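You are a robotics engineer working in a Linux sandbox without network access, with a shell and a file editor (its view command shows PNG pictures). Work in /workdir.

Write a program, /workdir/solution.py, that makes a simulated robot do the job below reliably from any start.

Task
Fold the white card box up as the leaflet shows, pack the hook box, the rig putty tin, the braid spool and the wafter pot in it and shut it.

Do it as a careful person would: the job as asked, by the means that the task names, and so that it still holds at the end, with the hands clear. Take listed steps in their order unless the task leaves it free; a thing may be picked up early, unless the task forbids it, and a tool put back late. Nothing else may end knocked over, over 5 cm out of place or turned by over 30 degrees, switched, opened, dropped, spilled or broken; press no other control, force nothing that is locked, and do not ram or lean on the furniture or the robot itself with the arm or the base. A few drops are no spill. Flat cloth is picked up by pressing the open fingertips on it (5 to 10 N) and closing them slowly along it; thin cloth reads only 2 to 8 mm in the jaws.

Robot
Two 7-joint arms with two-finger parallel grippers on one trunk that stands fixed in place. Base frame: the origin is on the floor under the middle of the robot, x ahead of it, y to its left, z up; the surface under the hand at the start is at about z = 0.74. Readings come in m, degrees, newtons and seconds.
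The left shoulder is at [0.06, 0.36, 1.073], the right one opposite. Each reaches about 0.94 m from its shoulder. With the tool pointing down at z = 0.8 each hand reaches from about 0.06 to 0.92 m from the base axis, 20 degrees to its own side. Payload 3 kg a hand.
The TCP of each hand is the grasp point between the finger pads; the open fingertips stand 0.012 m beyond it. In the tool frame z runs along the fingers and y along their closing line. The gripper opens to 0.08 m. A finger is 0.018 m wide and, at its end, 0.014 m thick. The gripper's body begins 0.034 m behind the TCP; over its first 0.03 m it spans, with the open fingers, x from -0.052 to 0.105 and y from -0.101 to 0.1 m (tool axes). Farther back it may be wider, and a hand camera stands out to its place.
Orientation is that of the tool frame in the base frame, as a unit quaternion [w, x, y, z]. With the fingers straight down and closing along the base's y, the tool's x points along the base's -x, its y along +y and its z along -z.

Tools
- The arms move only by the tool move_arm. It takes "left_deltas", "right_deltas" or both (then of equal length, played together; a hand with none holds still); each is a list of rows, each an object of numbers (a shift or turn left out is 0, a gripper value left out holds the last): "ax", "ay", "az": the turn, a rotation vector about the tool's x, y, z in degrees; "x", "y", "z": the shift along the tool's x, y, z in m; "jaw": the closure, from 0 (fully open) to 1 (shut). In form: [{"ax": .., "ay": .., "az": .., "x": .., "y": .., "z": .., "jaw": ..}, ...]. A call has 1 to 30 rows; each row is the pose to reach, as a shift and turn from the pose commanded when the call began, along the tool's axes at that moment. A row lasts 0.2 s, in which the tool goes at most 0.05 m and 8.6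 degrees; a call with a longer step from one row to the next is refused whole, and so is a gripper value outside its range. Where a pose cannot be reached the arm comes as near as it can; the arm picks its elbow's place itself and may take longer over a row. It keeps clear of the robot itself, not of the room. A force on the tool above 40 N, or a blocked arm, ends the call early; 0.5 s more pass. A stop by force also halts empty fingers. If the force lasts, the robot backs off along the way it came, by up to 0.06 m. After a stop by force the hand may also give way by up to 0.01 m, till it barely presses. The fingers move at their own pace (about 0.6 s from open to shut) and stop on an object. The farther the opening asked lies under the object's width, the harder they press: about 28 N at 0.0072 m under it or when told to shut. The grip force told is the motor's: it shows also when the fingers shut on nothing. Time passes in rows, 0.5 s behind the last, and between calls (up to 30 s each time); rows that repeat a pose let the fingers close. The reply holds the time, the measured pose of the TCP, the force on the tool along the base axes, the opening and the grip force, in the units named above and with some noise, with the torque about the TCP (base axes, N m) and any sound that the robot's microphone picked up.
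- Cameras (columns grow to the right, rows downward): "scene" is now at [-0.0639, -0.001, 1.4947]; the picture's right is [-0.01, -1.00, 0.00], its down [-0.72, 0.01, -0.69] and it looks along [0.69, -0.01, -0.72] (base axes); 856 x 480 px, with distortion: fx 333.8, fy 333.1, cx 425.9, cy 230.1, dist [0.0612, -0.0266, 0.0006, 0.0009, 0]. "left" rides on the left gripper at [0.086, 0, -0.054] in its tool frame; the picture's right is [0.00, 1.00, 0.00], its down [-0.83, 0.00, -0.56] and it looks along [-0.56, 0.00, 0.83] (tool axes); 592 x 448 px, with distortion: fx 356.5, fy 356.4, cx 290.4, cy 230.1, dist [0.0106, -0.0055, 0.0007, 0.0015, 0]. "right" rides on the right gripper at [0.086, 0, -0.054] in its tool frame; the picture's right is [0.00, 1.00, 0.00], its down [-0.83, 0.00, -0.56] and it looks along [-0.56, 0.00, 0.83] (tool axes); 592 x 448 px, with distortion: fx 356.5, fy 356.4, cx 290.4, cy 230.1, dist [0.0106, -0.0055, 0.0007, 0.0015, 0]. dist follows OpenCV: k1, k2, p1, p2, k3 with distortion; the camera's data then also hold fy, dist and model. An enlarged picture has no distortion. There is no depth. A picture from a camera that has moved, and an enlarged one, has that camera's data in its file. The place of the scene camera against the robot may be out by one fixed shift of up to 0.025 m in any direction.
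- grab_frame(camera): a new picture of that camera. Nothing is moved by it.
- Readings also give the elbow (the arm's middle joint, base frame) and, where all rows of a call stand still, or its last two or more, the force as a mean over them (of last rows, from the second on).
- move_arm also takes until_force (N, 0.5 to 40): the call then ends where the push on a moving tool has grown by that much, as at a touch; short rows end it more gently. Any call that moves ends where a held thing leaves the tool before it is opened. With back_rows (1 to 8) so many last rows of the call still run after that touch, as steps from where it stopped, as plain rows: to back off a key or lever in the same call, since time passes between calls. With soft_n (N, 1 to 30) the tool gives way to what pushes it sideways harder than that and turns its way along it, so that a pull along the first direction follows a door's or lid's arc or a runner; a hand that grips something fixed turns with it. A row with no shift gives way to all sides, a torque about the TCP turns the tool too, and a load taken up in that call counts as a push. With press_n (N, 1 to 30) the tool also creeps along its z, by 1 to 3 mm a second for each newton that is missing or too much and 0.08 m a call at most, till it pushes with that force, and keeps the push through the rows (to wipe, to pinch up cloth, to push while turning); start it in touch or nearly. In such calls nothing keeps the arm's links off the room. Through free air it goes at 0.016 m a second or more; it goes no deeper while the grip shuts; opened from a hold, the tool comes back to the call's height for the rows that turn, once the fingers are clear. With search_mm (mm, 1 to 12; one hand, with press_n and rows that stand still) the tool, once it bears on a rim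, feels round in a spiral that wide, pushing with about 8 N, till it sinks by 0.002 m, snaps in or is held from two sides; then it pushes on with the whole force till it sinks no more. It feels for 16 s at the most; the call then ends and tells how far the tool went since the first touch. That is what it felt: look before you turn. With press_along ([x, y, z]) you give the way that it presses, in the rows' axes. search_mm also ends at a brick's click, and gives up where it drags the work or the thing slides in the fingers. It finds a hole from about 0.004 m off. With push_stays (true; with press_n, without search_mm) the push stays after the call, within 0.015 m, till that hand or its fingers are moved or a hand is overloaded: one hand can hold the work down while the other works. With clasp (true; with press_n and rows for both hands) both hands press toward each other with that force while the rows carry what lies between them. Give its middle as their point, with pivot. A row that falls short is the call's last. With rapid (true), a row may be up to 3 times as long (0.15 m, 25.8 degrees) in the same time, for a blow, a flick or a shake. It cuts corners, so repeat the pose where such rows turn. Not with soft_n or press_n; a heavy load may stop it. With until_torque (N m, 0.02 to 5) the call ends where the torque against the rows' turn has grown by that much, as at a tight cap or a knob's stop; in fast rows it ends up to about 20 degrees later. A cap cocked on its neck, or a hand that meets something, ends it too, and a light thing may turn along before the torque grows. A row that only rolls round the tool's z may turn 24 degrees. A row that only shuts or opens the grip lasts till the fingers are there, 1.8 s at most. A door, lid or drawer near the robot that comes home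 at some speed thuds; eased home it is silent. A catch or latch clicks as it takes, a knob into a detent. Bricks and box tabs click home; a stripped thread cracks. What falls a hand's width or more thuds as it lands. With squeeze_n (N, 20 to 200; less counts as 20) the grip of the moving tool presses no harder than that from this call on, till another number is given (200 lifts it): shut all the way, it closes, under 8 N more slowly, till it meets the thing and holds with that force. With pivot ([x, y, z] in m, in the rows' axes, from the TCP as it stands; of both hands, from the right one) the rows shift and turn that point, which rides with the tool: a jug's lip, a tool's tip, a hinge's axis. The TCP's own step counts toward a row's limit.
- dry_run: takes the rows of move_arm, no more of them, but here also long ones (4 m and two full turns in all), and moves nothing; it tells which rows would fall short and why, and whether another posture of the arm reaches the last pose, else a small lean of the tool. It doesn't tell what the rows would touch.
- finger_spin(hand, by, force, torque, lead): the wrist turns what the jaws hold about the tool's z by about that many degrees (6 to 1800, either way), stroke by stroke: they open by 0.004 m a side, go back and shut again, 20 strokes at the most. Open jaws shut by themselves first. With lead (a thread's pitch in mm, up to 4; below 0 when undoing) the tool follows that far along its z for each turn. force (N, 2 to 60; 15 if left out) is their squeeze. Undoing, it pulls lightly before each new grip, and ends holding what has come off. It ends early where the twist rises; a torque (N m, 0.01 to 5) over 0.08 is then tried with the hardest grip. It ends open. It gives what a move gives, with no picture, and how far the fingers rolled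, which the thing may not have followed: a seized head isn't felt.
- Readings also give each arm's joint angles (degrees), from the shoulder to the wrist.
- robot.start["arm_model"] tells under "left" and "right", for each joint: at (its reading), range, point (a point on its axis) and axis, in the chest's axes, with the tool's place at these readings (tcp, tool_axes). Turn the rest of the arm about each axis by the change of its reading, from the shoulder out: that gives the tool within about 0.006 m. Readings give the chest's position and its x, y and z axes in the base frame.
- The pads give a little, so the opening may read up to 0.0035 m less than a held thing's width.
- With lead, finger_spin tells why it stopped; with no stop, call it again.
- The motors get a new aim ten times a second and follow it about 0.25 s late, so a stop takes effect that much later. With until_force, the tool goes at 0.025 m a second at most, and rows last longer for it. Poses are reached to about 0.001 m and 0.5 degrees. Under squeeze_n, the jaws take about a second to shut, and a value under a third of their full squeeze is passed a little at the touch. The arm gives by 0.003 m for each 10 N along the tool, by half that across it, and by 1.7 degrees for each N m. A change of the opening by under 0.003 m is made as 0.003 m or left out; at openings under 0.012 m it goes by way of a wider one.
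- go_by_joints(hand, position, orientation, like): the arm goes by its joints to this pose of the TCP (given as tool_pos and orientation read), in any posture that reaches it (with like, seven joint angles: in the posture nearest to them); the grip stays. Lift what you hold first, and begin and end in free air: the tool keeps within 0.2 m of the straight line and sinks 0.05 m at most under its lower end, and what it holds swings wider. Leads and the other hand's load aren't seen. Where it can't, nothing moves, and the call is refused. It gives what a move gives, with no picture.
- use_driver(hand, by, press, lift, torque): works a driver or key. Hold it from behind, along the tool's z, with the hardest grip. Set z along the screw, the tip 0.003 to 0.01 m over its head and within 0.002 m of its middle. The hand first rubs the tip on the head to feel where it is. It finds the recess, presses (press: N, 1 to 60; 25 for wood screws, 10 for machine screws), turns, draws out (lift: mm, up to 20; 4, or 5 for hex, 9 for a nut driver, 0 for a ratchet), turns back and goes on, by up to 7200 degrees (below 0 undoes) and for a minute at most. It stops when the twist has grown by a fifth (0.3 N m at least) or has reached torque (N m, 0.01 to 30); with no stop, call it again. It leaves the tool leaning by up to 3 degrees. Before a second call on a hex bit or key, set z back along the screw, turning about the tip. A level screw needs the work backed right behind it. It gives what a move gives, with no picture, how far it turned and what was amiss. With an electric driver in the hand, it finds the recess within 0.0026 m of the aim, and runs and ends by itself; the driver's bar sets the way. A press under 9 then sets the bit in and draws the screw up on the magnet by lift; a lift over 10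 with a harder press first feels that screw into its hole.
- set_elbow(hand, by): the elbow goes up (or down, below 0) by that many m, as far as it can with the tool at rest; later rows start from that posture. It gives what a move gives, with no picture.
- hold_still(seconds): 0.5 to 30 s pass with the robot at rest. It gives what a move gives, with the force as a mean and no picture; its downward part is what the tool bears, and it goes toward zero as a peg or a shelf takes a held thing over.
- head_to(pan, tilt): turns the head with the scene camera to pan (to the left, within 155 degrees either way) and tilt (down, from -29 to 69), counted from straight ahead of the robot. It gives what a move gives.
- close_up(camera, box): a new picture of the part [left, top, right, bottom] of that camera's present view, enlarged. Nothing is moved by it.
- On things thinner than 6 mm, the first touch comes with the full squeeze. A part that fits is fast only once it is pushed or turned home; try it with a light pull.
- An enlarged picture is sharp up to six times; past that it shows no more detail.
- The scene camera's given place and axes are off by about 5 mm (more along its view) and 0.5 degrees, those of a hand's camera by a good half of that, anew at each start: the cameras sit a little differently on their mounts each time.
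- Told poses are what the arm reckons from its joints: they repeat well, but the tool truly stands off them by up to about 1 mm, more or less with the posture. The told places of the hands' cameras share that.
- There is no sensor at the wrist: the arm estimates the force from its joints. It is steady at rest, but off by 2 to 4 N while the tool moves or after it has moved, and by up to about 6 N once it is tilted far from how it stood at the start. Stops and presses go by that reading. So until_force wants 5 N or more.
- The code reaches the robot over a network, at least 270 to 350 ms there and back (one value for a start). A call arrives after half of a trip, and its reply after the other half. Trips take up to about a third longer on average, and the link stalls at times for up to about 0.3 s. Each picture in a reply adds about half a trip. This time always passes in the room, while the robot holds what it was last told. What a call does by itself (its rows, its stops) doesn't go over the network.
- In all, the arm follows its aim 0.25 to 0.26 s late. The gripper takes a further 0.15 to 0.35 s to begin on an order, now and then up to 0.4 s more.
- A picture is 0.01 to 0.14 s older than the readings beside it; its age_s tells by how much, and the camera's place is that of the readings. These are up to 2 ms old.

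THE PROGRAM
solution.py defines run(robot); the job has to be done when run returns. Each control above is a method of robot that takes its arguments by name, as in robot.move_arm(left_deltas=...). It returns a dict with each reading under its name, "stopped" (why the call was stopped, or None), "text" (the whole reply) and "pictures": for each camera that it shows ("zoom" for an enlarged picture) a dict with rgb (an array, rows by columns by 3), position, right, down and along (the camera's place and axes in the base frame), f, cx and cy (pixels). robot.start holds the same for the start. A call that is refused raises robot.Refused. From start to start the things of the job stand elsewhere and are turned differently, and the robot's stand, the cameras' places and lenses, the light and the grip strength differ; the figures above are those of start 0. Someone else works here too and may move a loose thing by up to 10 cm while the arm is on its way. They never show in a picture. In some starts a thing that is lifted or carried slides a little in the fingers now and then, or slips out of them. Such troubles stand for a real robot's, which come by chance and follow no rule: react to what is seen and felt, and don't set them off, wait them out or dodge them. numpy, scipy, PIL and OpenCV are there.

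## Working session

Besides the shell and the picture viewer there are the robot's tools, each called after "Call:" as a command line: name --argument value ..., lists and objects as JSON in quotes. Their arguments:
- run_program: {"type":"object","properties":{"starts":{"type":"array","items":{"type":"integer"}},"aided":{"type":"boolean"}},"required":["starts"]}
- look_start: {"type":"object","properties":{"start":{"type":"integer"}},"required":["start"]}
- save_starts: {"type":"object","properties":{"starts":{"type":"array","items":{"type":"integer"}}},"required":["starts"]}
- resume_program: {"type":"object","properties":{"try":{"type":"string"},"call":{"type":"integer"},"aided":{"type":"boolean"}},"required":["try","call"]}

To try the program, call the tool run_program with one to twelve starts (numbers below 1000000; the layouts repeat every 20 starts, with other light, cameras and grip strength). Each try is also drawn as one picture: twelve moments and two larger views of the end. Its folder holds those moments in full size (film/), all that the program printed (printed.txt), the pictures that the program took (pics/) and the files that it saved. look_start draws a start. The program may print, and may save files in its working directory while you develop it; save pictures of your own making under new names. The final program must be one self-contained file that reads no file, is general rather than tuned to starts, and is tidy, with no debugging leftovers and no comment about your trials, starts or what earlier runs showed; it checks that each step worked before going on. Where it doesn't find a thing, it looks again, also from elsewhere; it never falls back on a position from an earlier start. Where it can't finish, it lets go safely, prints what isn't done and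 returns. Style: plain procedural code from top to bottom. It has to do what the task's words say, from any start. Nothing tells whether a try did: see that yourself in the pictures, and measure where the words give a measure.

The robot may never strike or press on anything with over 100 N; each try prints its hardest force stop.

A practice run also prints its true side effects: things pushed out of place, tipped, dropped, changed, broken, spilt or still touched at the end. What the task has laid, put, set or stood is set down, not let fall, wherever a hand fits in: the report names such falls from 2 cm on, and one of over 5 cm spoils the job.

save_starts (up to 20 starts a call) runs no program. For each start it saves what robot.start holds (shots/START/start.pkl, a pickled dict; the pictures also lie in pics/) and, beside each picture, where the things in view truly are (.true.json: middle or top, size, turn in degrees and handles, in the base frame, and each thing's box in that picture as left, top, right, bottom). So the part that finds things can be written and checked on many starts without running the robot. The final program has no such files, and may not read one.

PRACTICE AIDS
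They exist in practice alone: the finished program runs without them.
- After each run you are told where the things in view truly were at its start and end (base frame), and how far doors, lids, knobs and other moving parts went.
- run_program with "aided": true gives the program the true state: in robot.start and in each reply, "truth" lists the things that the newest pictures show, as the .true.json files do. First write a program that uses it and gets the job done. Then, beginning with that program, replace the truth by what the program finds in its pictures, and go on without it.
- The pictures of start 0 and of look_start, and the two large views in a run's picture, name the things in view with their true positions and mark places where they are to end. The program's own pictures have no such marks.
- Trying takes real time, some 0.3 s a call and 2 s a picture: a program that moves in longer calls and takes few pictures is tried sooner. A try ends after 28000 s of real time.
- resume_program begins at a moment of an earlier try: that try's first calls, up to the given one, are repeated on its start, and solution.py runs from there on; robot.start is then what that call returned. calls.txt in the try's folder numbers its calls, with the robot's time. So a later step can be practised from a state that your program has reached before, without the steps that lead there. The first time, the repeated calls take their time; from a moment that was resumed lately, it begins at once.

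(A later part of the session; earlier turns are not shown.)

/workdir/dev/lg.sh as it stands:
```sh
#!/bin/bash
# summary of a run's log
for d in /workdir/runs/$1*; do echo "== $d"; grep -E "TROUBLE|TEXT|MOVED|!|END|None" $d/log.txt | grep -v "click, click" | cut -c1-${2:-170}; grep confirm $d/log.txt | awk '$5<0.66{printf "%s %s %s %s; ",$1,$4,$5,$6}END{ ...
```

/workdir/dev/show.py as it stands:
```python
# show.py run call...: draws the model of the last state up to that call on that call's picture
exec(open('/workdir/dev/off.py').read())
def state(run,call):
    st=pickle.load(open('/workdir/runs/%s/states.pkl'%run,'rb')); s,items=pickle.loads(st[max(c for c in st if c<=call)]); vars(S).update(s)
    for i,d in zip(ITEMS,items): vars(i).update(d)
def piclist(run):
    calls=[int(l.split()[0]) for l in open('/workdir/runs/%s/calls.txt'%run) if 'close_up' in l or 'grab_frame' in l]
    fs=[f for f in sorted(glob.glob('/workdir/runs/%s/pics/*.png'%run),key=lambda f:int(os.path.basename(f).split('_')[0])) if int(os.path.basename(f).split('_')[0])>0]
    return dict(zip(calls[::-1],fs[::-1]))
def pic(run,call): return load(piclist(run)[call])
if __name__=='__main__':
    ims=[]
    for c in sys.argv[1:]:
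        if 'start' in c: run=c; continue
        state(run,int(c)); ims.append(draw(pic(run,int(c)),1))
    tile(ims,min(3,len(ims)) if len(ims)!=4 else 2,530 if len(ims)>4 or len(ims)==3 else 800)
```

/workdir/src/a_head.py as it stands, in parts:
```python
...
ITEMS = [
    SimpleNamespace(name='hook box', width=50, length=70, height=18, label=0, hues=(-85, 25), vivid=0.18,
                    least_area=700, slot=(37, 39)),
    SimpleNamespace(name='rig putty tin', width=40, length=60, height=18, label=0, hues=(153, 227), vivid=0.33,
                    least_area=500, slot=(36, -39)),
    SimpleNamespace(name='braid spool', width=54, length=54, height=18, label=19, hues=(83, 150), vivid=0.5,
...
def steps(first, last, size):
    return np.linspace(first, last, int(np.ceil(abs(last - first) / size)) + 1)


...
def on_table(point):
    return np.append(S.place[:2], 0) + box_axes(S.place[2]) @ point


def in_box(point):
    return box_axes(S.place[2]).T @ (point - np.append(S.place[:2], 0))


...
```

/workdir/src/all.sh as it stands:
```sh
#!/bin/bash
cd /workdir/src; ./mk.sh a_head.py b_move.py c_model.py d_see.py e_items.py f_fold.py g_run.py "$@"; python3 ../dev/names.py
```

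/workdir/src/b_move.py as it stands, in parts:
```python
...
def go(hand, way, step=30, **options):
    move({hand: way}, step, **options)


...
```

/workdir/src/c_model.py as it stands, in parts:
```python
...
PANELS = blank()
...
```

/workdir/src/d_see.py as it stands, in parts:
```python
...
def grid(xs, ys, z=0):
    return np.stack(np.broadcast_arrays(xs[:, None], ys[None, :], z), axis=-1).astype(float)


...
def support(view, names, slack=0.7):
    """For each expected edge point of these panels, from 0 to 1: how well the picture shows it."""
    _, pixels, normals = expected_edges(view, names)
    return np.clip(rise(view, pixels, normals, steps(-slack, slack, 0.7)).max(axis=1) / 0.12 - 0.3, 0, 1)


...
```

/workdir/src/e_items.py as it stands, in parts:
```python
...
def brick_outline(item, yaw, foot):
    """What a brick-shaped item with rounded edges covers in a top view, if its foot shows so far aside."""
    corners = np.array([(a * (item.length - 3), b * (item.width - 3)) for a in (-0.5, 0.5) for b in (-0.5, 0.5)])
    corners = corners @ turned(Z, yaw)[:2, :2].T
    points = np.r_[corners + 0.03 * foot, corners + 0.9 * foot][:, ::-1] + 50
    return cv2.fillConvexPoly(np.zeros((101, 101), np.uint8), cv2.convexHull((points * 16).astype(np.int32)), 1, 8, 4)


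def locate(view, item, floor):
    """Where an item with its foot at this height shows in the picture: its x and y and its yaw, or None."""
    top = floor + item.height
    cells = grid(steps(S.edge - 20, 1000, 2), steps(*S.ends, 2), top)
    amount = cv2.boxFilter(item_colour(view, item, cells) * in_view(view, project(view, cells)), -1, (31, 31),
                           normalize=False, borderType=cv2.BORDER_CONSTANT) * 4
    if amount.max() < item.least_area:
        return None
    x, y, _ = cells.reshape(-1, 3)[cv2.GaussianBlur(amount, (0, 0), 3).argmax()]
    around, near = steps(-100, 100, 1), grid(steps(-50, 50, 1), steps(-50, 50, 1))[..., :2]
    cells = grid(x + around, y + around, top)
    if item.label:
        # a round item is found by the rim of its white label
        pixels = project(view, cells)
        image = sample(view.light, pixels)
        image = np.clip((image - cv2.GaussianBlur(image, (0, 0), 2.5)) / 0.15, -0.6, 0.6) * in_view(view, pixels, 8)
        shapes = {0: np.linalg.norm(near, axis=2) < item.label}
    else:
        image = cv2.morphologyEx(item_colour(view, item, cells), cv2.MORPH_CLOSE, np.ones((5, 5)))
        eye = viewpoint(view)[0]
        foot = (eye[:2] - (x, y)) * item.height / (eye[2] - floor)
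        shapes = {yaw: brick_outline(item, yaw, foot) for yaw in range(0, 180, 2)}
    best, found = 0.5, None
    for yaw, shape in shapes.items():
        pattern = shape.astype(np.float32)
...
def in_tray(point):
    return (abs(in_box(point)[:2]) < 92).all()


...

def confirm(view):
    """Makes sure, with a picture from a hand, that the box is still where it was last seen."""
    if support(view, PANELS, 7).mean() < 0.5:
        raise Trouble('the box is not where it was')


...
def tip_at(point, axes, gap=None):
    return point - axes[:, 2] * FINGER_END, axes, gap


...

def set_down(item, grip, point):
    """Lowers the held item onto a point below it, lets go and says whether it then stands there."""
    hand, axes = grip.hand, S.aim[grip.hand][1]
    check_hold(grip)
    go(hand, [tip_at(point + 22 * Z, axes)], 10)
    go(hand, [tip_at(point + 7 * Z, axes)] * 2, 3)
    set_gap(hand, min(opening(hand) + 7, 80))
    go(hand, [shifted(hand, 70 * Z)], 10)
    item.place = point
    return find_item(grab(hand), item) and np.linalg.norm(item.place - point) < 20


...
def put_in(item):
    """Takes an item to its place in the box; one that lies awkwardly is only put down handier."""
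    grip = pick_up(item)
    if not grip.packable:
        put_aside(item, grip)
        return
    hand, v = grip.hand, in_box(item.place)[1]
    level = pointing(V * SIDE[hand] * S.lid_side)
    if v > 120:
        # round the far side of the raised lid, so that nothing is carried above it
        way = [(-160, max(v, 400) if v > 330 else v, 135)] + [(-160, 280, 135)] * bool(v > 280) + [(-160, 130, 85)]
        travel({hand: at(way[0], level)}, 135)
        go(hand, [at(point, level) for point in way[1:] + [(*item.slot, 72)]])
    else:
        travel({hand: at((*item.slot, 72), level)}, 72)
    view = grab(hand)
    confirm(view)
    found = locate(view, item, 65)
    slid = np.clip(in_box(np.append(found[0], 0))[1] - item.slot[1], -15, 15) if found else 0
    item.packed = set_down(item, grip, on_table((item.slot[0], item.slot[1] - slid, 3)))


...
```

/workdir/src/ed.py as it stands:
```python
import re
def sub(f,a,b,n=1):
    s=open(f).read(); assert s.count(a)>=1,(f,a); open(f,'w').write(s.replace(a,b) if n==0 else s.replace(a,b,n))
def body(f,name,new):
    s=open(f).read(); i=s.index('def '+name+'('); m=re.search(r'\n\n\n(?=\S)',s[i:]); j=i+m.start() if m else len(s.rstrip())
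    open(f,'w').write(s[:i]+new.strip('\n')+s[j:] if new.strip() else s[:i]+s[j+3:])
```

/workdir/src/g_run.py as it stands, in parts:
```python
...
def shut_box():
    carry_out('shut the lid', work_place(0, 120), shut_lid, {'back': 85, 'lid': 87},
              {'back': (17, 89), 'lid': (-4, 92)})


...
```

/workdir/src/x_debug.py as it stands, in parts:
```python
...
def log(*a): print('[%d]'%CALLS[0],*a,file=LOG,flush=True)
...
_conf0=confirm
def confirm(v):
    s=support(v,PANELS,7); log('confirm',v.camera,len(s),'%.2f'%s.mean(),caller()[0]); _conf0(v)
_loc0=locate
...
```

View /tmp/m.png

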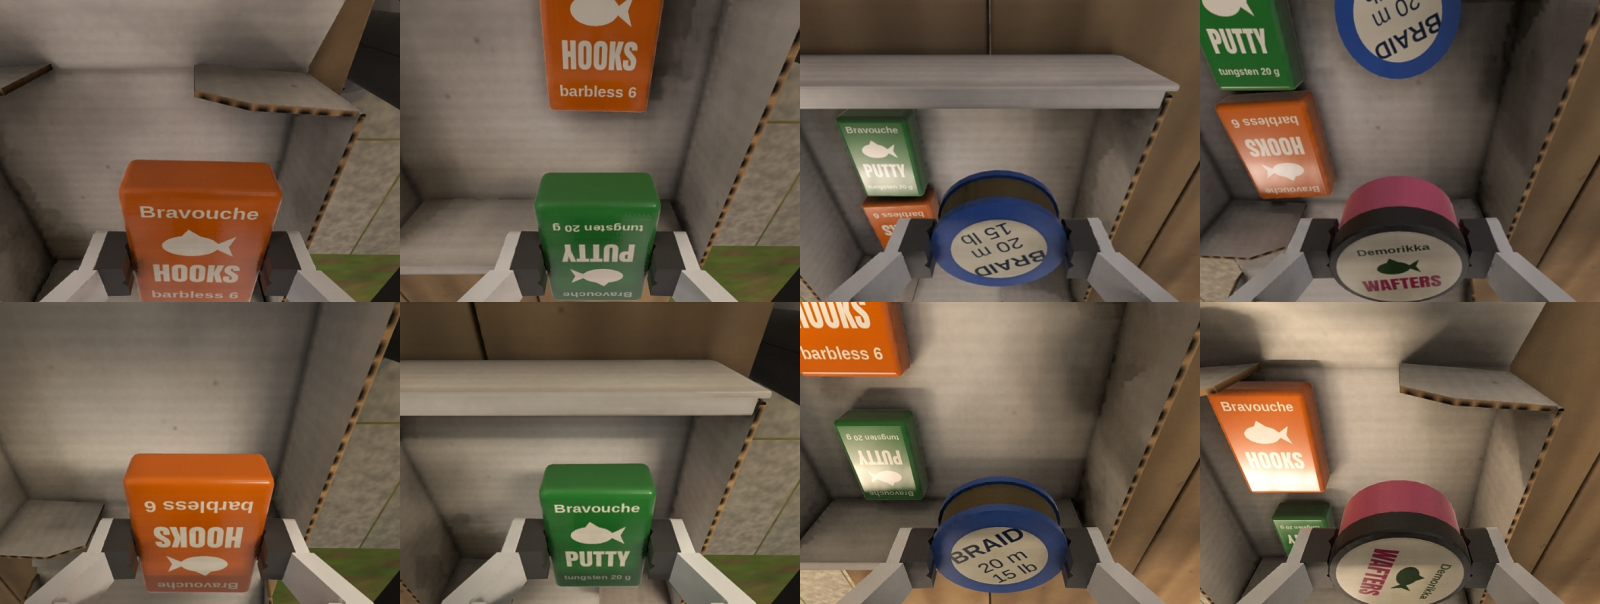

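```bash
cd /workdir/src; python3 - <<'E'
from ed import *
sub('e_items.py',"[:, ::-1] + 50\n    return cv2.fillConvexPoly(np.zeros((101, 101), np.uint8)","[:, ::-1] + 70\n    return cv2.fillConvexPoly(np.zeros((141, 141), np.uint8)")
sub('e_items.py',"""    around, near = steps(-100, 100, 1), grid(steps(-50, 50, 1), steps(-50, 50, 1))[..., :2]
    cells = grid(x + around, y + around, top)
""","""    around, near = steps(-120, 120, 1), grid(steps(-50, 50, 1), steps(-50, 50, 1))[..., :2]
    cells = grid(x + around, y + around, top)
""")
sub('e_items.py',"shapes = {0: np.linalg.norm(near, axis=2) < item.label}","shapes = {0: cv2.circle(np.zeros((141, 141), np.uint8), (70, 70), item.label, 1, -1)}")
E
cat > /tmp/t1.py <<'E'
exec(open('/workdir/dev/show.py').read().split("if __name__")[0])
import re
for run in ('070_start0','070_start4'):
    L=[l for l in open('/workdir/runs/%s/log.txt'%run) if 'item ' in l and 'array' in l]
    for l in L:
        c=int(l[1:l.index(']')]); state(run,c)
        it=[i for i in ITEMS if i.name in l][0]
        a=[np.array([float(x) for x in re.split('[ ,]+',m.strip())]) for m in re.findall(r'array\(\[([^\]]*)\]',l)]
        if len(a)<2 or 'survey' in l: continue
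        true=a[0]-a[1]; who=l.split()[2]
        t=time.time(); r=locate(pic(run,c),it,65 if who=='put_in' else 3 if who=='set_down' and in_tray(np.append(true,0)) else 0)
        print(c,who,it.name,'old',a[1],'new',r and r[0]-true,'%.2fs'%(time.time()-t))
E
python3 /tmp/t1.py
```

```text
19 stays_put braid spool old [-1.6  0.3] new [-1.56  0.26] 0.07s
21 stays_put braid spool old [-1.6  0.3] new [-1.56  0.26] 0.05s
29 set_down braid spool old [-2.6  0.2] new [-2.57  0.22] 0.05s
289 stays_put hook box old [0.7 2.8] new [0.67 2.78] 0.20s
291 stays_put hook box old [0.7 3.8] new [0.67 3.78] 0.20s
296 put_in hook box old [-1.5 -9.5] new [-1.46  4.51] 0.20s
301 set_down hook box old [-1.5  0.5] new [-1.46  0.49] 0.21s
308 stays_put rig putty tin old [-1.5  1.7] new [-1.48  1.7 ] 0.21s
310 stays_put rig putty tin old [-0.5  1.7] new [-0.48  1.7 ] 0.21s
315 put_in rig putty tin old [-1.5  2.4] new [-1.46  2.45] 0.21s
320 set_down rig putty tin old [-0.5  1.4] new [-0.46  1.45] 0.21s
327 stays_put braid spool old [-1.6  0.2] new [-1.57  0.22] 0.05s
329 stays_put braid spool old [-1.6  0.2] new [-1.57  0.22] 0.05s
333 put_in braid spool old [-1.7  0.4] new [-1.66  0.44] 0.05s
338 set_down braid spool old [-1.7  0.4] new [-1.66  0.44] 0.05s
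345 stays_put wafter pot old [-1.5  1.3] new [-1.47  1.29] 0.05s
347 stays_put wafter pot old [-1.5  1.3] new [-1.47  1.28] 0.05s
351 put_in wafter pot old [-1.7  2.5] new [-1.66  1.48] 0.05s
356 set_down wafter pot old [-1.7  0.5] new [-1.67  0.49] 0.05s
20 stays_put wafter pot old [ 0.4 -1.7] new [ 0.38 -1.75] 0.06s
22 stays_put wafter pot old [ 0.4 -2.7] new [ 0.38 -2.75] 0.05s
30 set_down wafter pot old [-0.6 -2.9] new [-0.61 -2.87] 0.05s
321 stays_put hook box old [ 1.  -0.2] new [ 0.98 -0.22] 0.21s
323 stays_put hook box old [ 1.  -1.2] new [0.98 1.78] 0.21s
327 put_in hook box old [  0.5 -11.6] new [0.52 2.45] 0.20s
332 set_down hook box old [ 0.5 -0.6] new [ 0.52 -0.57] 0.21s
339 stays_put rig putty tin old [-0.6  0.8] new [-0.62  0.82] 0.20s
341 stays_put rig putty tin old [ 0.4 -0.2] new [ 0.37 -0.18] 0.20s
345 put_in rig putty tin old [-0.5 -1.5] new [-0.48 -1.5 ] 0.21s
350 set_down rig putty tin old [-0.5 -1.5] new [-0.48 -1.51] 0.21s
357 stays_put braid spool old [-0.5 -1.7] new [-0.5  -1.73] 0.05s
359 stays_put braid spool old [-0.5 -2.7] new [-0.5  -2.73] 0.05s
381 hunt braid spool old [-1.  -2.7] new [-1.02 -2.69] 0.05s
386 stays_put braid spool old [-1.  -0.7] new [-1.03 -0.69] 0.05s
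388 stays_put braid spool old [-2.  -0.7] new [-2.03 -0.7 ] 0.05s
393 put_in braid spool old [-0.7 -3.5] new [-0.67 -3.51] 0.05s
398 set_down braid spool old [-0.7 -2.5] new [-0.67 -2.51] 0.05s
405 stays_put wafter pot old [-0.6 -2.9] new [-0.61 -2.87] 0.05s
407 stays_put wafter pot old [-0.6 -3.9] new [-0.6  -3.87] 0.05s
412 put_in wafter pot old [-0.7 -3.6] new [-0.68 -3.57] 0.05s
417 set_down wafter pot old [-0.7 -2.6] new [-0.68 -2.57] 0.05s
```

```bash
cd /workdir/src; python3 - <<'E'
from ed import *
sub('e_items.py','''def confirm(view):
    """Makes sure, with a picture from a hand, that the box is still where it was last seen."""
    if support(view, PANELS, 7).mean() < 0.5:''','''def confirm(view, least=0.5):
    """Makes sure, with a picture from a hand, that the box is still where it was last seen."""
    if support(view, PANELS, 7).mean() < least:''')
sub('e_items.py',"    confirm(view)\n    found = locate","    confirm(view, 0.35)\n    found = locate")
sub('e_items.py',"    go(hand, [tip_at(point + 22 * Z, axes)], 10)\n","    go(hand, [tip_at(point + 22 * Z, axes)], 5, until_force=14)\n")
sub('e_items.py',"""    slid = np.clip(in_box(np.append(found[0], 0))[1] - item.slot[1], -15, 15) if found else 0
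    item.packed = set_down(item, grip, on_table((item.slot[0], item.slot[1] - slid, 3)))""",
"""    slid = in_box(np.append(found[0], 0))[1] - item.slot[1] if found else 0
    slid = np.clip(slid - np.clip(slid, -2, 2), -15, 15)
    item.packed = set_down(item, grip, on_table((item.slot[0], item.slot[1] - slid, 3)))""")
sub('x_debug.py',"def confirm(v):","def confirm(v,*a):")
sub('x_debug.py',"_conf0(v)","_conf0(v,*a)")
sub('g_run.py',"{'back': 85, 'lid': 87}","{'back': 85, 'lid': 86}")
E
./all.sh x_debug.py
```

```text
undefined main run
unused ['__doc__']
```

Call:
run_program --starts '[101,102,105,107]' --aided true

```text
start 101: the program ran to its end; ended at 42 s after 22 calls; force stops 0; side effects: none; picture: runs/073_start101/film.png
truly, at the start (base frame, m): white card box middle [0.696, 0.026, 0.742], turned -174.0 degrees; hook box middle [0.572, -0.419, 0.749], turned -23.0 degrees; white card box inside top [0.696, 0.025, 0.743], turned -174.0 degrees; rig putty tin middle [0.489, -0.194, 0.749], turned 59.0 degrees; braid spool middle [0.75, 0.387, 0.749], turned 116.0 degrees; wafter pot middle [0.502, 0.24, 0.753], turned -125.0 degrees; white card box right front ear middle [0.562, 0.131, 0.741], turned to 0.0 degrees (shut 90.0, open 0.0); white card box right lid wing middle [0.607, -0.218, 0.741], turned to 0.0 degrees (shut 90.0, open 0.0); white card box lid middle [0.719, -0.204, 0.741], turned to 0.0 degrees (shut 90.0, open 0.0); white card box inner wall middle [0.678, 0.203, 0.742], turned to 0.0 degrees (shut 90.0, open 0.0); white card box lid flap middle [0.729, -0.312, 0.741], turned to 0.0 degrees (shut 90.0, open 0.0); white card box wall top middle [0.681, 0.174, 0.742], turned to 0.0 degrees (shut 90.0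, open 0.0); white card box front wall middle [0.684, 0.144, 0.742], turned to 0.0 degrees (shut 90.0, open 0.0); white card box right back ear middle [0.585, -0.103, 0.742], turned to 0.0 degrees (shut 90.0, open 0.0); white card box back wall middle [0.707, -0.091, 0.741], turned to -0.0 degrees (shut 90.0, open 0.0); white card box right side middle [0.573, 0.014, 0.742], turned to -0.0 degrees (shut 90.0, open 0.0)
truly, at the end (base frame, m): white card box middle [0.696, 0.026, 0.742], turned -174.0 degrees; hook box middle [0.572, -0.419, 0.749], turned -23.0 degrees; white card box inside top [0.696, 0.025, 0.743], turned -174.0 degrees; rig putty tin middle [0.489, -0.194, 0.749], turned 59.0 degrees; braid spool middle [0.75, 0.387, 0.749], turned 116.0 degrees; wafter pot middle [0.502, 0.24, 0.753], turned -125.0 degrees; white card box right lid wing middle [0.607, -0.218, 0.741], turned to 0.0 degrees (shut 90.0, open 0.0); white card box lid flap middle [0.729, -0.312, 0.741], turned to 0.0 degrees (shut 90.0, open 0.0); white card box right front ear middle [0.562, 0.131, 0.741], turned to 0.0 degrees (shut 90.0, open 0.0); white card box inner wall middle [0.678, 0.203, 0.742], turned to 0.0 degrees (shut 90.0, open 0.0); white card box wall top middle [0.681, 0.174, 0.742], turned to 0.0 degrees (shut 90.0, open 0.0); white card box lid middle [0.719, -0.204, 0.741], turned to 0.0 degrees (shut 90.0, open 0.0); white card box right back ear middle [0.585, -0.103, 0.742], turned to 0.0 degrees (shut 90.0, open 0.0); white card box front wall middle [0.684, 0.144, 0.742], turned to 0.0 degrees (shut 90.0, open 0.0); white card box back wall middle [0.707, -0.091, 0.741], turned to -0.0 degrees (shut 90.0, open 0.0); white card box right side middle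 [0.573, 0.014, 0.742], turned to -0.0 degrees (shut 90.0, open 0.0)
truly, parts that move: white card box right front ear turns from 90 (shut) to 0 (open) degrees: 0 at the start, 0 to 0 on the way, 0 at the end; white card box right lid wing turns from 90 (shut) to 0 (open) degrees: 0 at the start, 0 to 0 on the way, 0 at the end; white card box lid turns from 90 (shut) to 0 (open) degrees: 0 at the start, 0 to 0 on the way, 0 at the end; white card box inner wall turns from 90 (shut) to 0 (open) degrees: 0 at the start, 0 to 0 on the way, 0 at the end; white card box lid flap turns from 90 (shut) to 0 (open) degrees: 0 at the start, 0 to 0 on the way, 0 at the end; white card box wall top turns from 90 (shut) to 0 (open) degrees: 0 at the start, 0 to 0 on the way, 0 at the end; white card box front wall turns from 90 (shut) to 0 (open) degrees: 0 at the start, 0 to 0 on the way, 0 at the end; white card box right back ear turns from 90 (shut) to 0 (open) degrees: 0 at the start, 0 to 0 on the way, 0 at the end
Not done: finding the things, folding the box, packing the items, shutting the lid (the flat box is not in view).
Trying again: the flat box is not in view

start 102: the program ran to its end; ended at 1039 s after 435 calls; force stops 0; side effects: none; picture: runs/073_start102/film.png
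truly, at the start (base frame, m): white card box middle [0.623, 0.054, 0.741], turned 178.0 degrees; hook box middle [0.465, -0.356, 0.749], turned 166.0 degrees; white card box inside top [0.622, 0.052, 0.743], turned 178.0 degrees; rig putty tin middle [0.5, -0.457, 0.749], turned 24.0 degrees; braid spool middle [0.443, 0.27, 0.749], turned -53.0 degrees; wafter pot middle [0.746, 0.395, 0.753], turned 143.0 degrees; white card box wall top middle [0.629, 0.202, 0.741], turned to -0.0 degrees (shut 90.0, open 0.0); white card box inner wall middle [0.63, 0.231, 0.741], turned to -0.0 degrees (shut 90.0, open 0.0); white card box right front ear middle [0.505, 0.176, 0.741], turned to -0.0 degrees (shut 90.0, open 0.0); white card box front wall middle [0.627, 0.172, 0.741], turned to -0.0 degrees (shut 90.0, open 0.0); white card box lid flap middle [0.608, -0.286, 0.741], turned to 0.0 degrees (shut 90.0, open 0.0); white card box right lid wing middle [0.5, -0.176, 0.741], turned to 0.0 degrees (shut 90.0, open 0.0); white card box lid middle [0.613, -0.177, 0.741], turned to 0.0 degrees (shut 90.0, open 0.0); white card box right side middle [0.499, 0.059, 0.741], turned to 0.0 degrees (shut 90.0, open 0.0); white card box left front ear middle [0.75, 0.166, 0.741], turned to -0.0 degrees (shut 90.0, open 0.0); white card box left lid wing middle [0.725, -0.185, 0.741], turned to 0.0 degrees (shut 90.0, open 0.0)
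truly, at the end (base frame, m): white card box middle [0.493, 0.007, 0.741], turned -179.0 degrees; hook box middle [0.457, -0.038, 0.752], turned -179.0 degrees; rig putty tin middle [0.457, 0.039, 0.752], turned 1.0 degrees; braid spool middle [0.528, 0.044, 0.752], turned -67.0 degrees; wafter pot middle [0.53, -0.033, 0.756], turned 128.0 degrees; white card box wall top middle [0.492, 0.095, 0.795], turned to 84.5 degrees (shut 90.0, open 0.0); white card box front wall middle [0.492, 0.099, 0.768], turned to 89.5 degrees (shut 90.0, open 0.0); white card box inner wall middle [0.492, 0.091, 0.769], turned to 94.7 degrees (shut 90.0, open 0.0); white card box back wall middle [0.494, -0.086, 0.768], turned to 87.8 degrees (shut 90.0, open 0.0); white card box lid flap middle [0.492, 0.087, 0.766], turned to 85.4 degrees (shut 90.0, open 0.0); white card box left back ear middle [0.561, -0.081, 0.768], turned to 89.5 degrees (shut 90.0, open 0.0); white card box right back ear middle [0.426, -0.082, 0.768], turned to 89.5 degrees (shut 90.0, open 0.0); white card box lid middle [0.493, 0.0, 0.791], turned to 94.4 degrees (shut 90.0, open 0.0); white card box left side middle [0.589, 0.008, 0.768], turned to 89.8 degrees (shut 90.0, open 0.0); white card box left lid wing middle [0.584, 0.003, 0.77], turned to 93.3 degrees (shut 90.0, open 0.0); white card box right side middle [0.396, 0.006, 0.768], turned to 89.6 degrees (shut 90.0, open 0.0)
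truly, parts that move: white card box wall top turns from 90 (shut) to 0 (open) degrees: -0 at the start, -0.1 to 86.3 on the way, 84.5 at the end; white card box inner wall turns from 90 (shut) to 0 (open) degrees: -0 at the start, -0 to 107.9 on the way, 94.7 at the end; white card box right front ear turns from 90 (shut) to 0 (open) degrees: -0 at the start, -50.4 to 146.1 on the way, 89.6 at the end; white card box front wall turns from 90 (shut) to 0 (open) degrees: -0 at the start, -0.7 to 91.2 on the way, 89.5 at the end; white card box lid flap turns from 90 (shut) to 0 (open) degrees: 0 at the start, 0 to 117.7 on the way, 85.4 at the end; white card box right lid wing turns from 90 (shut) to 0 (open) degrees: 0 at the start, 0 to 160.5 on the way, 94.9 at the end; white card box lid turns from 90 (shut) to 0 (open) degrees: 0 at the start, -0.7 to 94.4 on the way, 94.4 at the end; white card box right side turns from 90 (shut) to 0 (open) degrees: 0 at the start, 0 to 152.5 on the way, 89.6 at the end
Trying again: stopped in row 7 (right hand): the held thing left the tool; the commanded pose is now the measured one
Trying again: stopped in row 6 (right hand): the held thing left the tool; the commanded pose is now the measured one
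The box is folded, packed and shut.

start 105: the program ran to its end; ended at 1059 s after 415 calls; force stops 0; side effects: none; picture: runs/073_start105/film.png
truly, at the start (base frame, m): white card box middle [0.642, 0.044, 0.741], turned 164.0 degrees; hook box middle [0.667, -0.408, 0.749], turned 20.0 degrees; white card box inside top [0.641, 0.043, 0.743], turned 164.0 degrees; rig putty tin middle [0.561, -0.377, 0.749], turned 86.0 degrees; braid spool middle [0.89, 0.35, 0.749], turned -157.0 degrees; wafter pot middle [0.805, 0.261, 0.753], turned 115.0 degrees; white card box lid middle [0.58, -0.179, 0.741], turned to 0.0 degrees (shut 90.0, open 0.0); white card box lid flap middle [0.55, -0.283, 0.741], turned to 0.0 degrees (shut 90.0, open 0.0); white card box right lid wing middle [0.47, -0.152, 0.741], turned to 0.0 degrees (shut 90.0, open 0.0); white card box left lid wing middle [0.687, -0.212, 0.741], turned to 0.0 degrees (shut 90.0, open 0.0); white card box back wall middle [0.61, -0.07, 0.741], turned to -0.0 degrees (shut 90.0, open 0.0); white card box right back ear middle [0.492, -0.036, 0.741], turned to 0.0 degrees (shut 90.0, open 0.0); white card box left back ear middle [0.729, -0.102, 0.741], turned to 0.0 degrees (shut 90.0, open 0.0); white card box right side middle [0.523, 0.077, 0.741], turned to 0.0 degrees (shut 90.0, open 0.0); white card box left side middle [0.76, 0.011, 0.741], turned to 0.0 degrees (shut 90.0, open 0.0)
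truly, at the end (base frame, m): white card box middle [0.543, 0.007, 0.741], turned -180.0 degrees; hook box middle [0.507, -0.034, 0.752], turned 0.0 degrees; rig putty tin middle [0.508, 0.043, 0.752], turned -180.0 degrees; braid spool middle [0.58, 0.045, 0.752], turned -172.0 degrees; wafter pot middle [0.581, -0.032, 0.756], turned 101.0 degrees; white card box wall top middle [0.543, 0.096, 0.795], turned to 80.9 degrees (shut 90.0, open 0.0); white card box front wall middle [0.543, 0.099, 0.768], turned to 89.5 degrees (shut 90.0, open 0.0); white card box inner wall middle [0.543, 0.092, 0.769], turned to 98.3 degrees (shut 90.0, open 0.0); white card box lid flap middle [0.543, 0.088, 0.766], turned to 87.2 degrees (shut 90.0, open 0.0); white card box back wall middle [0.543, -0.085, 0.768], turned to 89.3 degrees (shut 90.0, open 0.0); white card box right back ear middle [0.476, -0.081, 0.768], turned to 89.6 degrees (shut 90.0, open 0.0); white card box left back ear middle [0.61, -0.081, 0.768], turned to 89.6 degrees (shut 90.0, open 0.0); white card box lid middle [0.543, 0.002, 0.791], turned to 92.9 degrees (shut 90.0, open 0.0); white card box right side middle [0.446, 0.007, 0.768], turned to 89.5 degrees (shut 90.0, open 0.0); white card box right lid wing middle [0.453, 0.004, 0.77], turned to 94.8 degrees (shut 90.0, open 0.0)
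truly, parts that move: white card box lid turns from 90 (shut) to 0 (open) degrees: 0 at the start, -0.5 to 92.9 on the way, 92.9 at the end; white card box lid flap turns from 90 (shut) to 0 (open) degrees: 0 at the start, 0 to 121.1 on the way, 87.2 at the end; white card box right lid wing turns from 90 (shut) to 0 (open) degrees: 0 at the start, 0 to 160.3 on the way, 94.8 at the end; white card box left lid wing turns from 90 (shut) to 0 (open) degrees: 0 at the start, 0 to 158 on the way, 93.4 at the end; white card box back wall turns from 90 (shut) to 0 (open) degrees: -0 at the start, -0.4 to 90.5 on the way, 89.3 at the end; white card box right back ear turns from 90 (shut) to 0 (open) degrees: 0 at the start, -43.6 to 145.9 on the way, 89.6 at the end; white card box left back ear turns from 90 (shut) to 0 (open) degrees: 0 at the start, -27.9 to 146.6 on the way, 89.6 at the end; white card box right side turns from 90 (shut) to 0 (open) degrees: 0 at the start, 0 to 150.7 on the way, 89.5 at the end
The box is folded, packed and shut.

start 107: the program ran to its end; ended at 310 s after 131 calls; force stops 2, the hardest at 44 N; side effects: none; picture: runs/073_start107/film.png
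truly, at the start (base frame, m): white card box middle [0.71, -0.056, 0.741], turned 175.0 degrees; hook box middle [0.894, -0.478, 0.749], turned -29.0 degrees; white card box inside top [0.71, -0.057, 0.743], turned 175.0 degrees; rig putty tin middle [0.696, -0.529, 0.749], turned -94.0 degrees; braid spool middle [0.693, 0.208, 0.749], turned 33.0 degrees; wafter pot middle [0.696, 0.353, 0.753], turned -48.0 degrees; white card box right lid wing middle [0.579, -0.281, 0.741], turned to 0.0 degrees (shut 90.0, open 0.0); white card box right back ear middle [0.578, -0.163, 0.741], turned to 0.0 degrees (shut 90.0, open 0.0); white card box lid middle [0.691, -0.286, 0.741], turned to 0.0 degrees (shut 90.0, open 0.0); white card box right front ear middle [0.596, 0.071, 0.741], turned to -0.0 degrees (shut 90.0, open 0.0); white card box back wall middle [0.7, -0.174, 0.741], turned to -0.0 degrees (shut 90.0, open 0.0); white card box lid flap middle [0.683, -0.394, 0.741], turned to 0.0 degrees (shut 90.0, open 0.0); white card box right side middle [0.587, -0.046, 0.741], turned to 0.0 degrees (shut 90.0, open 0.0); white card box inner wall middle [0.724, 0.121, 0.741], turned to -0.0 degrees (shut 90.0, open 0.0); white card box wall top middle [0.722, 0.092, 0.741], turned to -0.0 degrees (shut 90.0, open 0.0); white card box front wall middle [0.719, 0.062, 0.741], turned to -0.0 degrees (shut 90.0, open 0.0)
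truly, at the end (base frame, m): white card box middle [0.619, -0.004, 0.742], turned 178.0 degrees; hook box middle [0.894, -0.478, 0.749], turned -29.0 degrees; white card box inside top [0.619, -0.006, 0.743], turned 178.0 degrees; braid spool middle [0.596, 0.324, 0.749], turned 33.0 degrees; wafter pot middle [0.696, 0.353, 0.753], turned -48.0 degrees; white card box lid flap middle [0.606, -0.344, 0.742], turned to 0.0 degrees (shut 90.0, open 0.0); white card box right lid wing middle [0.497, -0.235, 0.742], turned to 0.0 degrees (shut 90.0, open 0.0); white card box lid middle [0.61, -0.236, 0.741], turned to 0.0 degrees (shut 90.0, open 0.0); white card box inner wall middle [0.625, 0.173, 0.742], turned to 0.0 degrees (shut 90.0, open 0.0); white card box right back ear middle [0.508, -0.117, 0.768], turned to -17.6 degrees (shut 90.0, open 0.0); white card box right front ear middle [0.517, 0.116, 0.768], turned to -17.6 degrees (shut 90.0, open 0.0); white card box wall top middle [0.624, 0.144, 0.742], turned to -0.0 degrees (shut 90.0, open 0.0); white card box left lid wing middle [0.723, -0.243, 0.742], turned to 0.0 degrees (shut 90.0, open 0.0); white card box back wall middle [0.614, -0.123, 0.742], turned to -0.0 degrees (shut 90.0, open 0.0); white card box front wall middle [0.623, 0.114, 0.742], turned to 0.0 degrees (shut 90.0, open 0.0); white card box left back ear middle [0.737, -0.126, 0.742], turned to 0.0 degrees (shut 90.0, open 0.0)
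truly, parts that move: white card box right lid wing turns from 90 (shut) to 0 (open) degrees: 0 at the start, 0 to 0 on the way, 0 at the end; white card box right back ear turns from 90 (shut) to 0 (open) degrees: 0 at the start, -37.6 to 0 on the way, -17.6 at the end; white card box lid turns from 90 (shut) to 0 (open) degrees: 0 at the start, 0 to 0 on the way, 0 at the end; white card box right front ear turns from 90 (shut) to 0 (open) degrees: -0 at the start, -37.7 to -0 on the way, -17.6 at the end; white card box back wall turns from 90 (shut) to 0 (open) degrees: -0 at the start, -0 to -0 on the way, -0 at the end; white card box lid flap turns from 90 (shut) to 0 (open) degrees: 0 at the start, 0 to 0 on the way, 0 at the end; white card box right side turns from 90 (shut) to 0 (open) degrees: 0 at the start, 0 to 149.2 on the way, 87.4 at the end; white card box inner wall turns from 90 (shut) to 0 (open) degrees: -0 at the start, -0 to -0 on the way, 0 at the end
Trying again: a hand fell short of its aim
Trying again: a hand fell short of its aim
Trying again: stopped in row 8 (right hand): the force on the tool passed its limit at 42 N (the readings are from after the stop); the commanded pose is now the measured one
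Trying again: a hand fell short of its aim
Trying again: stopped in row 8 (right hand): the force on the tool passed its limit at 44 N (the readings are from after the stop); the commanded pose is now the measured one
Not done: folding the box, packing the items, shutting the lid (could not raise a side).
Trying again: could not raise a side
```

```bash
cd /workdir; dev/lg.sh 073; cat runs/073_start107/log.txt | cut -c1-200 | sed -n 1,200p
```

```text
== /workdir/runs/073_start101
[21] TROUBLE the flat box is not in view
[22] END cpu 2


== /workdir/runs/073_start102
[299] TEXT heard: thud
[299] TEXT stopped in row 7 (right hand): the held thing left the tool; the commanded pose is now the measured one
[299] TROUBLE stopped in row 7 (right hand): the held thing left the tool; the commanded pose 
[352] TEXT heard: thud
[352] TEXT stopped in row 6 (right hand): the held thing left the tool; the commanded pose is now the measured one
[352] TROUBLE stopped in row 6 (right hand): the held thing left the tool; the commanded pose 
[435] LOOK t=1039 [493.7   6.6 -89.4] err [ 0.7 -0.4 -0.4] sup 0.98 back=88 lid=95 flap=87 be+=86 w+=94 be-=86(90!) w-=95
[435] END cpu 34
[368] 70 0.56 put_in; 

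== /workdir/runs/073_start105
[16] item survey scene braid spool None err ([0.89, 0.35, 0.749], 'dz 0', '')
[20] item hunt scene braid spool None err ([0.89, 0.35, 0.749], 'dz 0', '')
[28] MOVED hook box [ 44. -60.   0.] in move_arm ['pick_up', 'clear_way']
[283] LOOK t=748 [543.6  -0.1 -90.1] err [ 0.6  0.9 -0.1] sup 0.92 flap=61 be+=85 w+=94 be-=85 w-=133(93!)
[301] LOOK t=797 [544.1  -0.7 -90. ] err [ 1.1  0.3 -0. ] sup 0.92 back=31 lid=-0 flap=61 be+=86 w+=93 be-=86 w-=135(93!)
[320] LOOK t=838 [544.3  -0.7 -90. ] err [ 1.3  0.3 -0. ] sup 0.91 back=30 lid=0 flap=61 be+=86 w+=93 be-=86 w-=135(93!)
[339] LOOK t=883 [544.7  -0.8 -90.1] err [ 1.7  0.2 -0.1] sup 0.91 back=30 lid=1 flap=61 be+=86 w+=93 be-=86 w-=135(93!)
[357] LOOK t=918 [544.7  -0.8 -90.1] err [ 1.7  0.2 -0.1] sup 0.91 back=30 lid=1 flap=61 be+=86 w+=93 be-=86 w-=135(93!)
[375] LOOK t=954 [544.8  -0.8 -90.1] err [ 1.8  0.2 -0.1] sup 0.91 back=30 lid=1 flap=61 be+=86 w+=93 be-=86 w-=135(93!)
[393] LOOK t=994 [544.7  -0.7 -90.1] err [ 1.7  0.3 -0.1] sup 0.91 back=30 lid=1 flap=61 be+=86 w+=93 be-=86 w-=135(93!)
[415] LOOK t=1058 [544.7   8.1 -90.1] err [ 1.7  1.1 -0.1] sup 0.95 back=89 lid=94 flap=87 be+=86(90!) w+=93 be-=86(90!) w-=135
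[415] END cpu 31
[257] 265 0.59 hold_down; [330] 78 0.46 put_in; 
[271] 0.89; 
== /workdir/runs/073_start107
[75] TEXT left hand out of reach, approached as far as the arm can: row 6 (row 6: the arm is stretched; short by 0.01 m 
[75] TROUBLE a hand fell short of its aim
[90] TEXT left hand out of reach, approached as far as the arm can: row 6 (row 6: the arm is stretched; short by 0.01 m 
[90] TROUBLE a hand fell short of its aim
[102] TEXT stopped in row 8 (right hand): the force on the tool passed its limit at 42 N (the readings are from after the
[102] TROUBLE stopped in row 8 (right hand): the force on the tool passed its limit at 42 N (t
[113] TEXT left hand out of reach, approached as far as the arm can: row 6 (row 6: the arm is stretched; short by 0.009 m
[113] TROUBLE a hand fell short of its aim
[125] TEXT stopped in row 8 (right hand): the force on the tool passed its limit at 44 N (the readings are from after the
[125] TROUBLE stopped in row 8 (right hand): the force on the tool passed its limit at 44 N (t
[130] TROUBLE could not raise a side
[131] END cpu 26


[16] item survey scene hook box (array([ 891.1, -479. ]), 58) err (array([-2.9, -1. ]), 'dz 0', 'yaw -3')
[16] item survey scene rig putty tin (array([ 694.2, -529. ]), 176) err (array([-1.8,  0. ]), 'dz 0', 'yaw 0')
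[16] item survey scene braid spool (array([696.2, 209. ]), 0) err (array([3.2, 1. ]), 'dz 0', '')
[16] item survey scene wafter pot (array([699.3, 353. ]), 0) err (array([3.3, 0. ]), 'dz 0', '')
[19] item stays_put left braid spool (array([695.2, 208. ]), 0) err (array([2.2, 0. ]), 'dz 0', '')
[20]   pick_up<clear_way F [  38. -262.   26.] F[-2. -1.  1.] o80  
[21] item stays_put left braid spool (array([695.2, 209. ]), 0) err (array([2.2, 1. ]), 'dz 0', '')
[22]   pick_up<clear_way F [  38. -262.    7.] F[-1. -1.  2.] o80  
[23]   set_gap<pick_up F [  38. -262.    7.] F[-1. -1.  2.] o52  
[25]   set_down<put_aside F [ 146. -369.   22.] F[-2. -0.  1.] o52  
[26]   set_down<put_aside F [ 146. -368.    7.] F[-1.  1.  1.] o52  
[27]   set_gap<set_down F [ 146. -368.    7.] F[-1.  1.  2.] o60  
[28]   set_down<put_aside F [ 146. -369.   76.] F[-0. -0. -1.] o60  
[29] item set_down left braid spool (array([598.3, 324. ]), 0) err (array([2.3, 0. ]), 'dz 0', '')
[32] LOOK t=61 [710.9 -56.  -94.8] err [0.9 0.  0.2] sup 0.99 
[35] confirm left 363 0.98 drag
[36]   drag<bring F [   0. -150.   10.] F[-2. -1.  2.] o30 L [ -0. 240.  10.] F[-0. -1.  0.] o30  
[37]   drag<bring F [   0. -150.    4.] F[ 2. -3. 11.] o30 L [ -1. 240.   3.] F[-0.  1. 10.] o30  
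[38]   glide<drag F [  -1. -149.    3.] F[-6.  4.  9.] o30 L [ -2. 241.   3.] F[-1.  4. 14.] o30 box[-15 4 -1] 
[39]   drag<bring F [   0. -150.   18.] F[-2.  1. -1.] o30 L [  1. 240.  18.] F[-1. -0.  1.] o30 box[-15 4 -1] 
[43] LOOK t=80 [629.5  -3.8 -91. ] err [1.5 0.2 0. ] sup 0.99 
[46] confirm left 359 0.95 drag
[47]   drag<bring F [  -0. -151.   10.] F[-1.  1.  0.] o30 L [ -0. 240.  10.] F[-0.  1.  1.] o30  
[48]   drag<bring F [  -0. -151.    4.] F[ 2. -2. 13.] o30 L [ -0. 240.   3.] F[ 1.  3. 13.] o30  
[49]   glide<drag F [  -2. -150.    3.] F[-6. -2. 11.] o30 L [ -2. 241.   3.] F[-7.  3. 12.] o29 box[-4 1 0] 
[50]   drag<bring F [  -0. -151.   18.] F[-3.  0. -1.] o30 L [  0. 240.  18.] F[-2. -1.  0.] o30 box[-3 1 0] 
[52] LOOK t=98 [617.8  -1.  -90.4] err [ 1.8 -0.  -0.4] sup 1.00 
[55] confirm right 259 0.80 hold_down
[56]   hold_down<raise_side L [-35.  70.  14.] F[-2.  1.  2.] o79  
[57]   hold_down<raise_side L [-35.  70.   3.] F[-4.  0. 17.] o79  
[60]   crack<raise_side F [178.  -2.   7.] F[-2.  0.  1.] o14 L [-36.  71.   3.] F[-7.  1. 17.] o79  s+=9
[61]   crack<raise_side F [178.  -2.   6.] F[-3. -0.  0.] o14 L [-36.  71.   3.] F[-8.  1. 16.] o79  s+=25
[62]   crease<raise_side F [178. -67.   8.] F[-0.  1. -1.] o14 L [-36.  71.   3.] F[-7.  2. 16.] o79  
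[64]   crease<raise_side F [ 77. -66.  25.] F[ 9. -2. 15.] o12 L [-36.  72.   3.] F[-8.  3. 16.] o80 box[-4 2 -2] s+=144 fe+=-19 be+=-19
[66]   crease<raise_side F [132. -67.  40.] F[-3. -1. -0.] o14 L [-36.  72.   3.] F[-6.  3. 17.] o80 box[-4 2 -2] s+=88 fe+=-18 be+=-18
[68] LOOK t=154 [622.5  -2.5 -92.5] err [ 1.5  0.5 -0.5] sup 0.99 s+=88 fe+=-17 be+=-18
[71] confirm right 405 0.86 hold_down
[72]   hold_down<raise_side L [44. 71. 14.] F[-1.  0.  0.] o79  
[73]   hold_down<raise_side L [44. 71.  4.] F[-1.  2. 20.] o79  
[75] TEXT left hand out of reach, approached as far as the arm can: row 6 (row 6: the arm is stretched; short by 0.01 m 
[75] TROUBLE a hand fell short of its aim
[76]   set_gap<back_off F [-174.   -3.   46.] F[-2. -0.  0.] o24 L [44. 71.  4.] F[-2. -0. 20.] o79  
[77]   back_off<back_off F [-174.  -13.   83.] F[-1.  0. -1.] o24 L [44. 71.  4.] F[-2.  0. 19.] o79  
[78]   set_gap<back_off L [44. 71.  4.] F[-2.  0. 20.] o79  
[79]   back_off<back_off L [41. 72. 35.] F[-0.  0.  2.] o79  
[83] LOOK t=191 [621.7  -3.1 -92.5] err [ 1.7 -0.1 -0.5] sup 0.99 s+=88 fe+=-18 be+=-18 fe-=1 be-=0
[86] confirm right 408 0.87 hold_down
[87]   hold_down<raise_side L [44. 69. 14.] F[-2.  1.  1.] o79  
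[88]   hold_down<raise_side L [43. 69.  4.] F[-1. -1. 21.] o79  
[90] TEXT left hand out of reach, approached as far as the arm can: row 6 (row 6: the arm is stretched; short by 0.01 m 
[90] TROUBLE a hand fell short of its aim
[91]   set_gap<back_off F [-175.   -3.   45.] F[-3. -1.  0.] o24 L [43. 70.  4.] F[-1. -1. 21.] o79  
[92]   back_off<back_off F [-174.  -14.   83.] F[-1.  1. -0.] o24 L [43. 70.  4.] F[-1. -1. 21.] o79  
[93]   set_gap<back_off L [43. 70.  4.] F[-1. -1. 21.] o79  
[94]   back_off<back_off L [41. 71. 35.] F[-1. -0.  1.] o79 box[3 1 0] 
[97] LOOK t=225 [620.9  -3.9 -92.5] err [ 1.9  0.1 -0.5] sup 0.99 s+=88 fe+=-17 be+=-18 fe-=1 be-=-0
[100] confirm right 274 0.91 hold_down
[101]   hold_down<raise_side L [47. 72.  6.] F[-1.  0.  1.] o79  
[102] TEXT stopped in row 8 (right hand): the force on the tool passed its limit at 42 N (the readings are from after the
[102]   hold_down<raise_side L [45. 71.  4.] F[-2.  1.  4.] o79  
[102] TROUBLE stopped in row 8 (right hand): the force on the tool passed its limit at 42 N (t
[103]   set_gap<back_off L [45. 71.  4.] F[-0.  1.  6.] o79  
[104]   back_off<back_off L [40. 72. 43.] F[-1. -0.  0.] o79  
[106] LOOK t=247 [621.2  -3.7 -92.4] err [ 1.2  0.3 -0.4] sup 0.99 s+=88 fe+=-17 be+=-18 fe-=1 be-=0
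[109] confirm right 352 0.88 hold_down
[110]   hold_down<raise_side L [44. 71. 13.] F[-1. -1.  1.] o79  
[111]   hold_down<raise_side L [44. 70.  4.] F[-1. -1. 22.] o79  
[113] TEXT left hand out of reach, approached as far as the arm can: row 6 (row 6: the arm is stretched; short by 0.009 m
[113] TROUBLE a hand fell short of its aim
[114]   set_gap<back_off F [-175.   -3.   45.] F[-0. -0. -1.] o24 L [44. 70.  4.] F[-1. -1. 22.] o79  
[115]   back_off<back_off F [-175.  -15.   84.] F[ 0.  1. -1.] o24 L [44. 70.  4.] F[-1. -1. 21.] o79  
[116]   set_gap<back_off L [44. 70.  4.] F[-1. -1. 22.] o79  
[117]   back_off<back_off L [42. 72. 34.] F[-1.  0.  0.] o79  
[120] LOOK t=282 [620.2  -4.2 -92.4] err [ 1.2 -0.2 -0.4] sup 0.99 s+=88 fe+=-17 be+=-18 fe-=1 be-=0
[123] confirm right 273 0.91 hold_down
[124]   hold_down<raise_side L [47. 72.  5.] F[-2. -1.  2.] o79  
[125] TEXT stopped in row 8 (right hand): the force on the tool passed its limit at 44 N (the readings are from after the
[125]   hold_down<raise_side L [46. 72.  4.] F[-1.  0.  7.] o79  
[125] TROUBLE stopped in row 8 (right hand): the force on the tool passed its limit at 44 N (t
[126]   set_gap<back_off L [46. 71.  4.] F[-2.  1.  6.] o79  
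[127]   back_off<back_off L [41. 71. 43.] F[-1. -1.  2.] o79  
[130] LOOK t=305 [620.5  -4.2 -92.4] err [ 1.5 -0.2 -0.4] sup 0.99 s+=88 fe+=-17 be+=-18 fe-=1 be-=0
[130] TROUBLE could not raise a side
[131] END cpu 26
```

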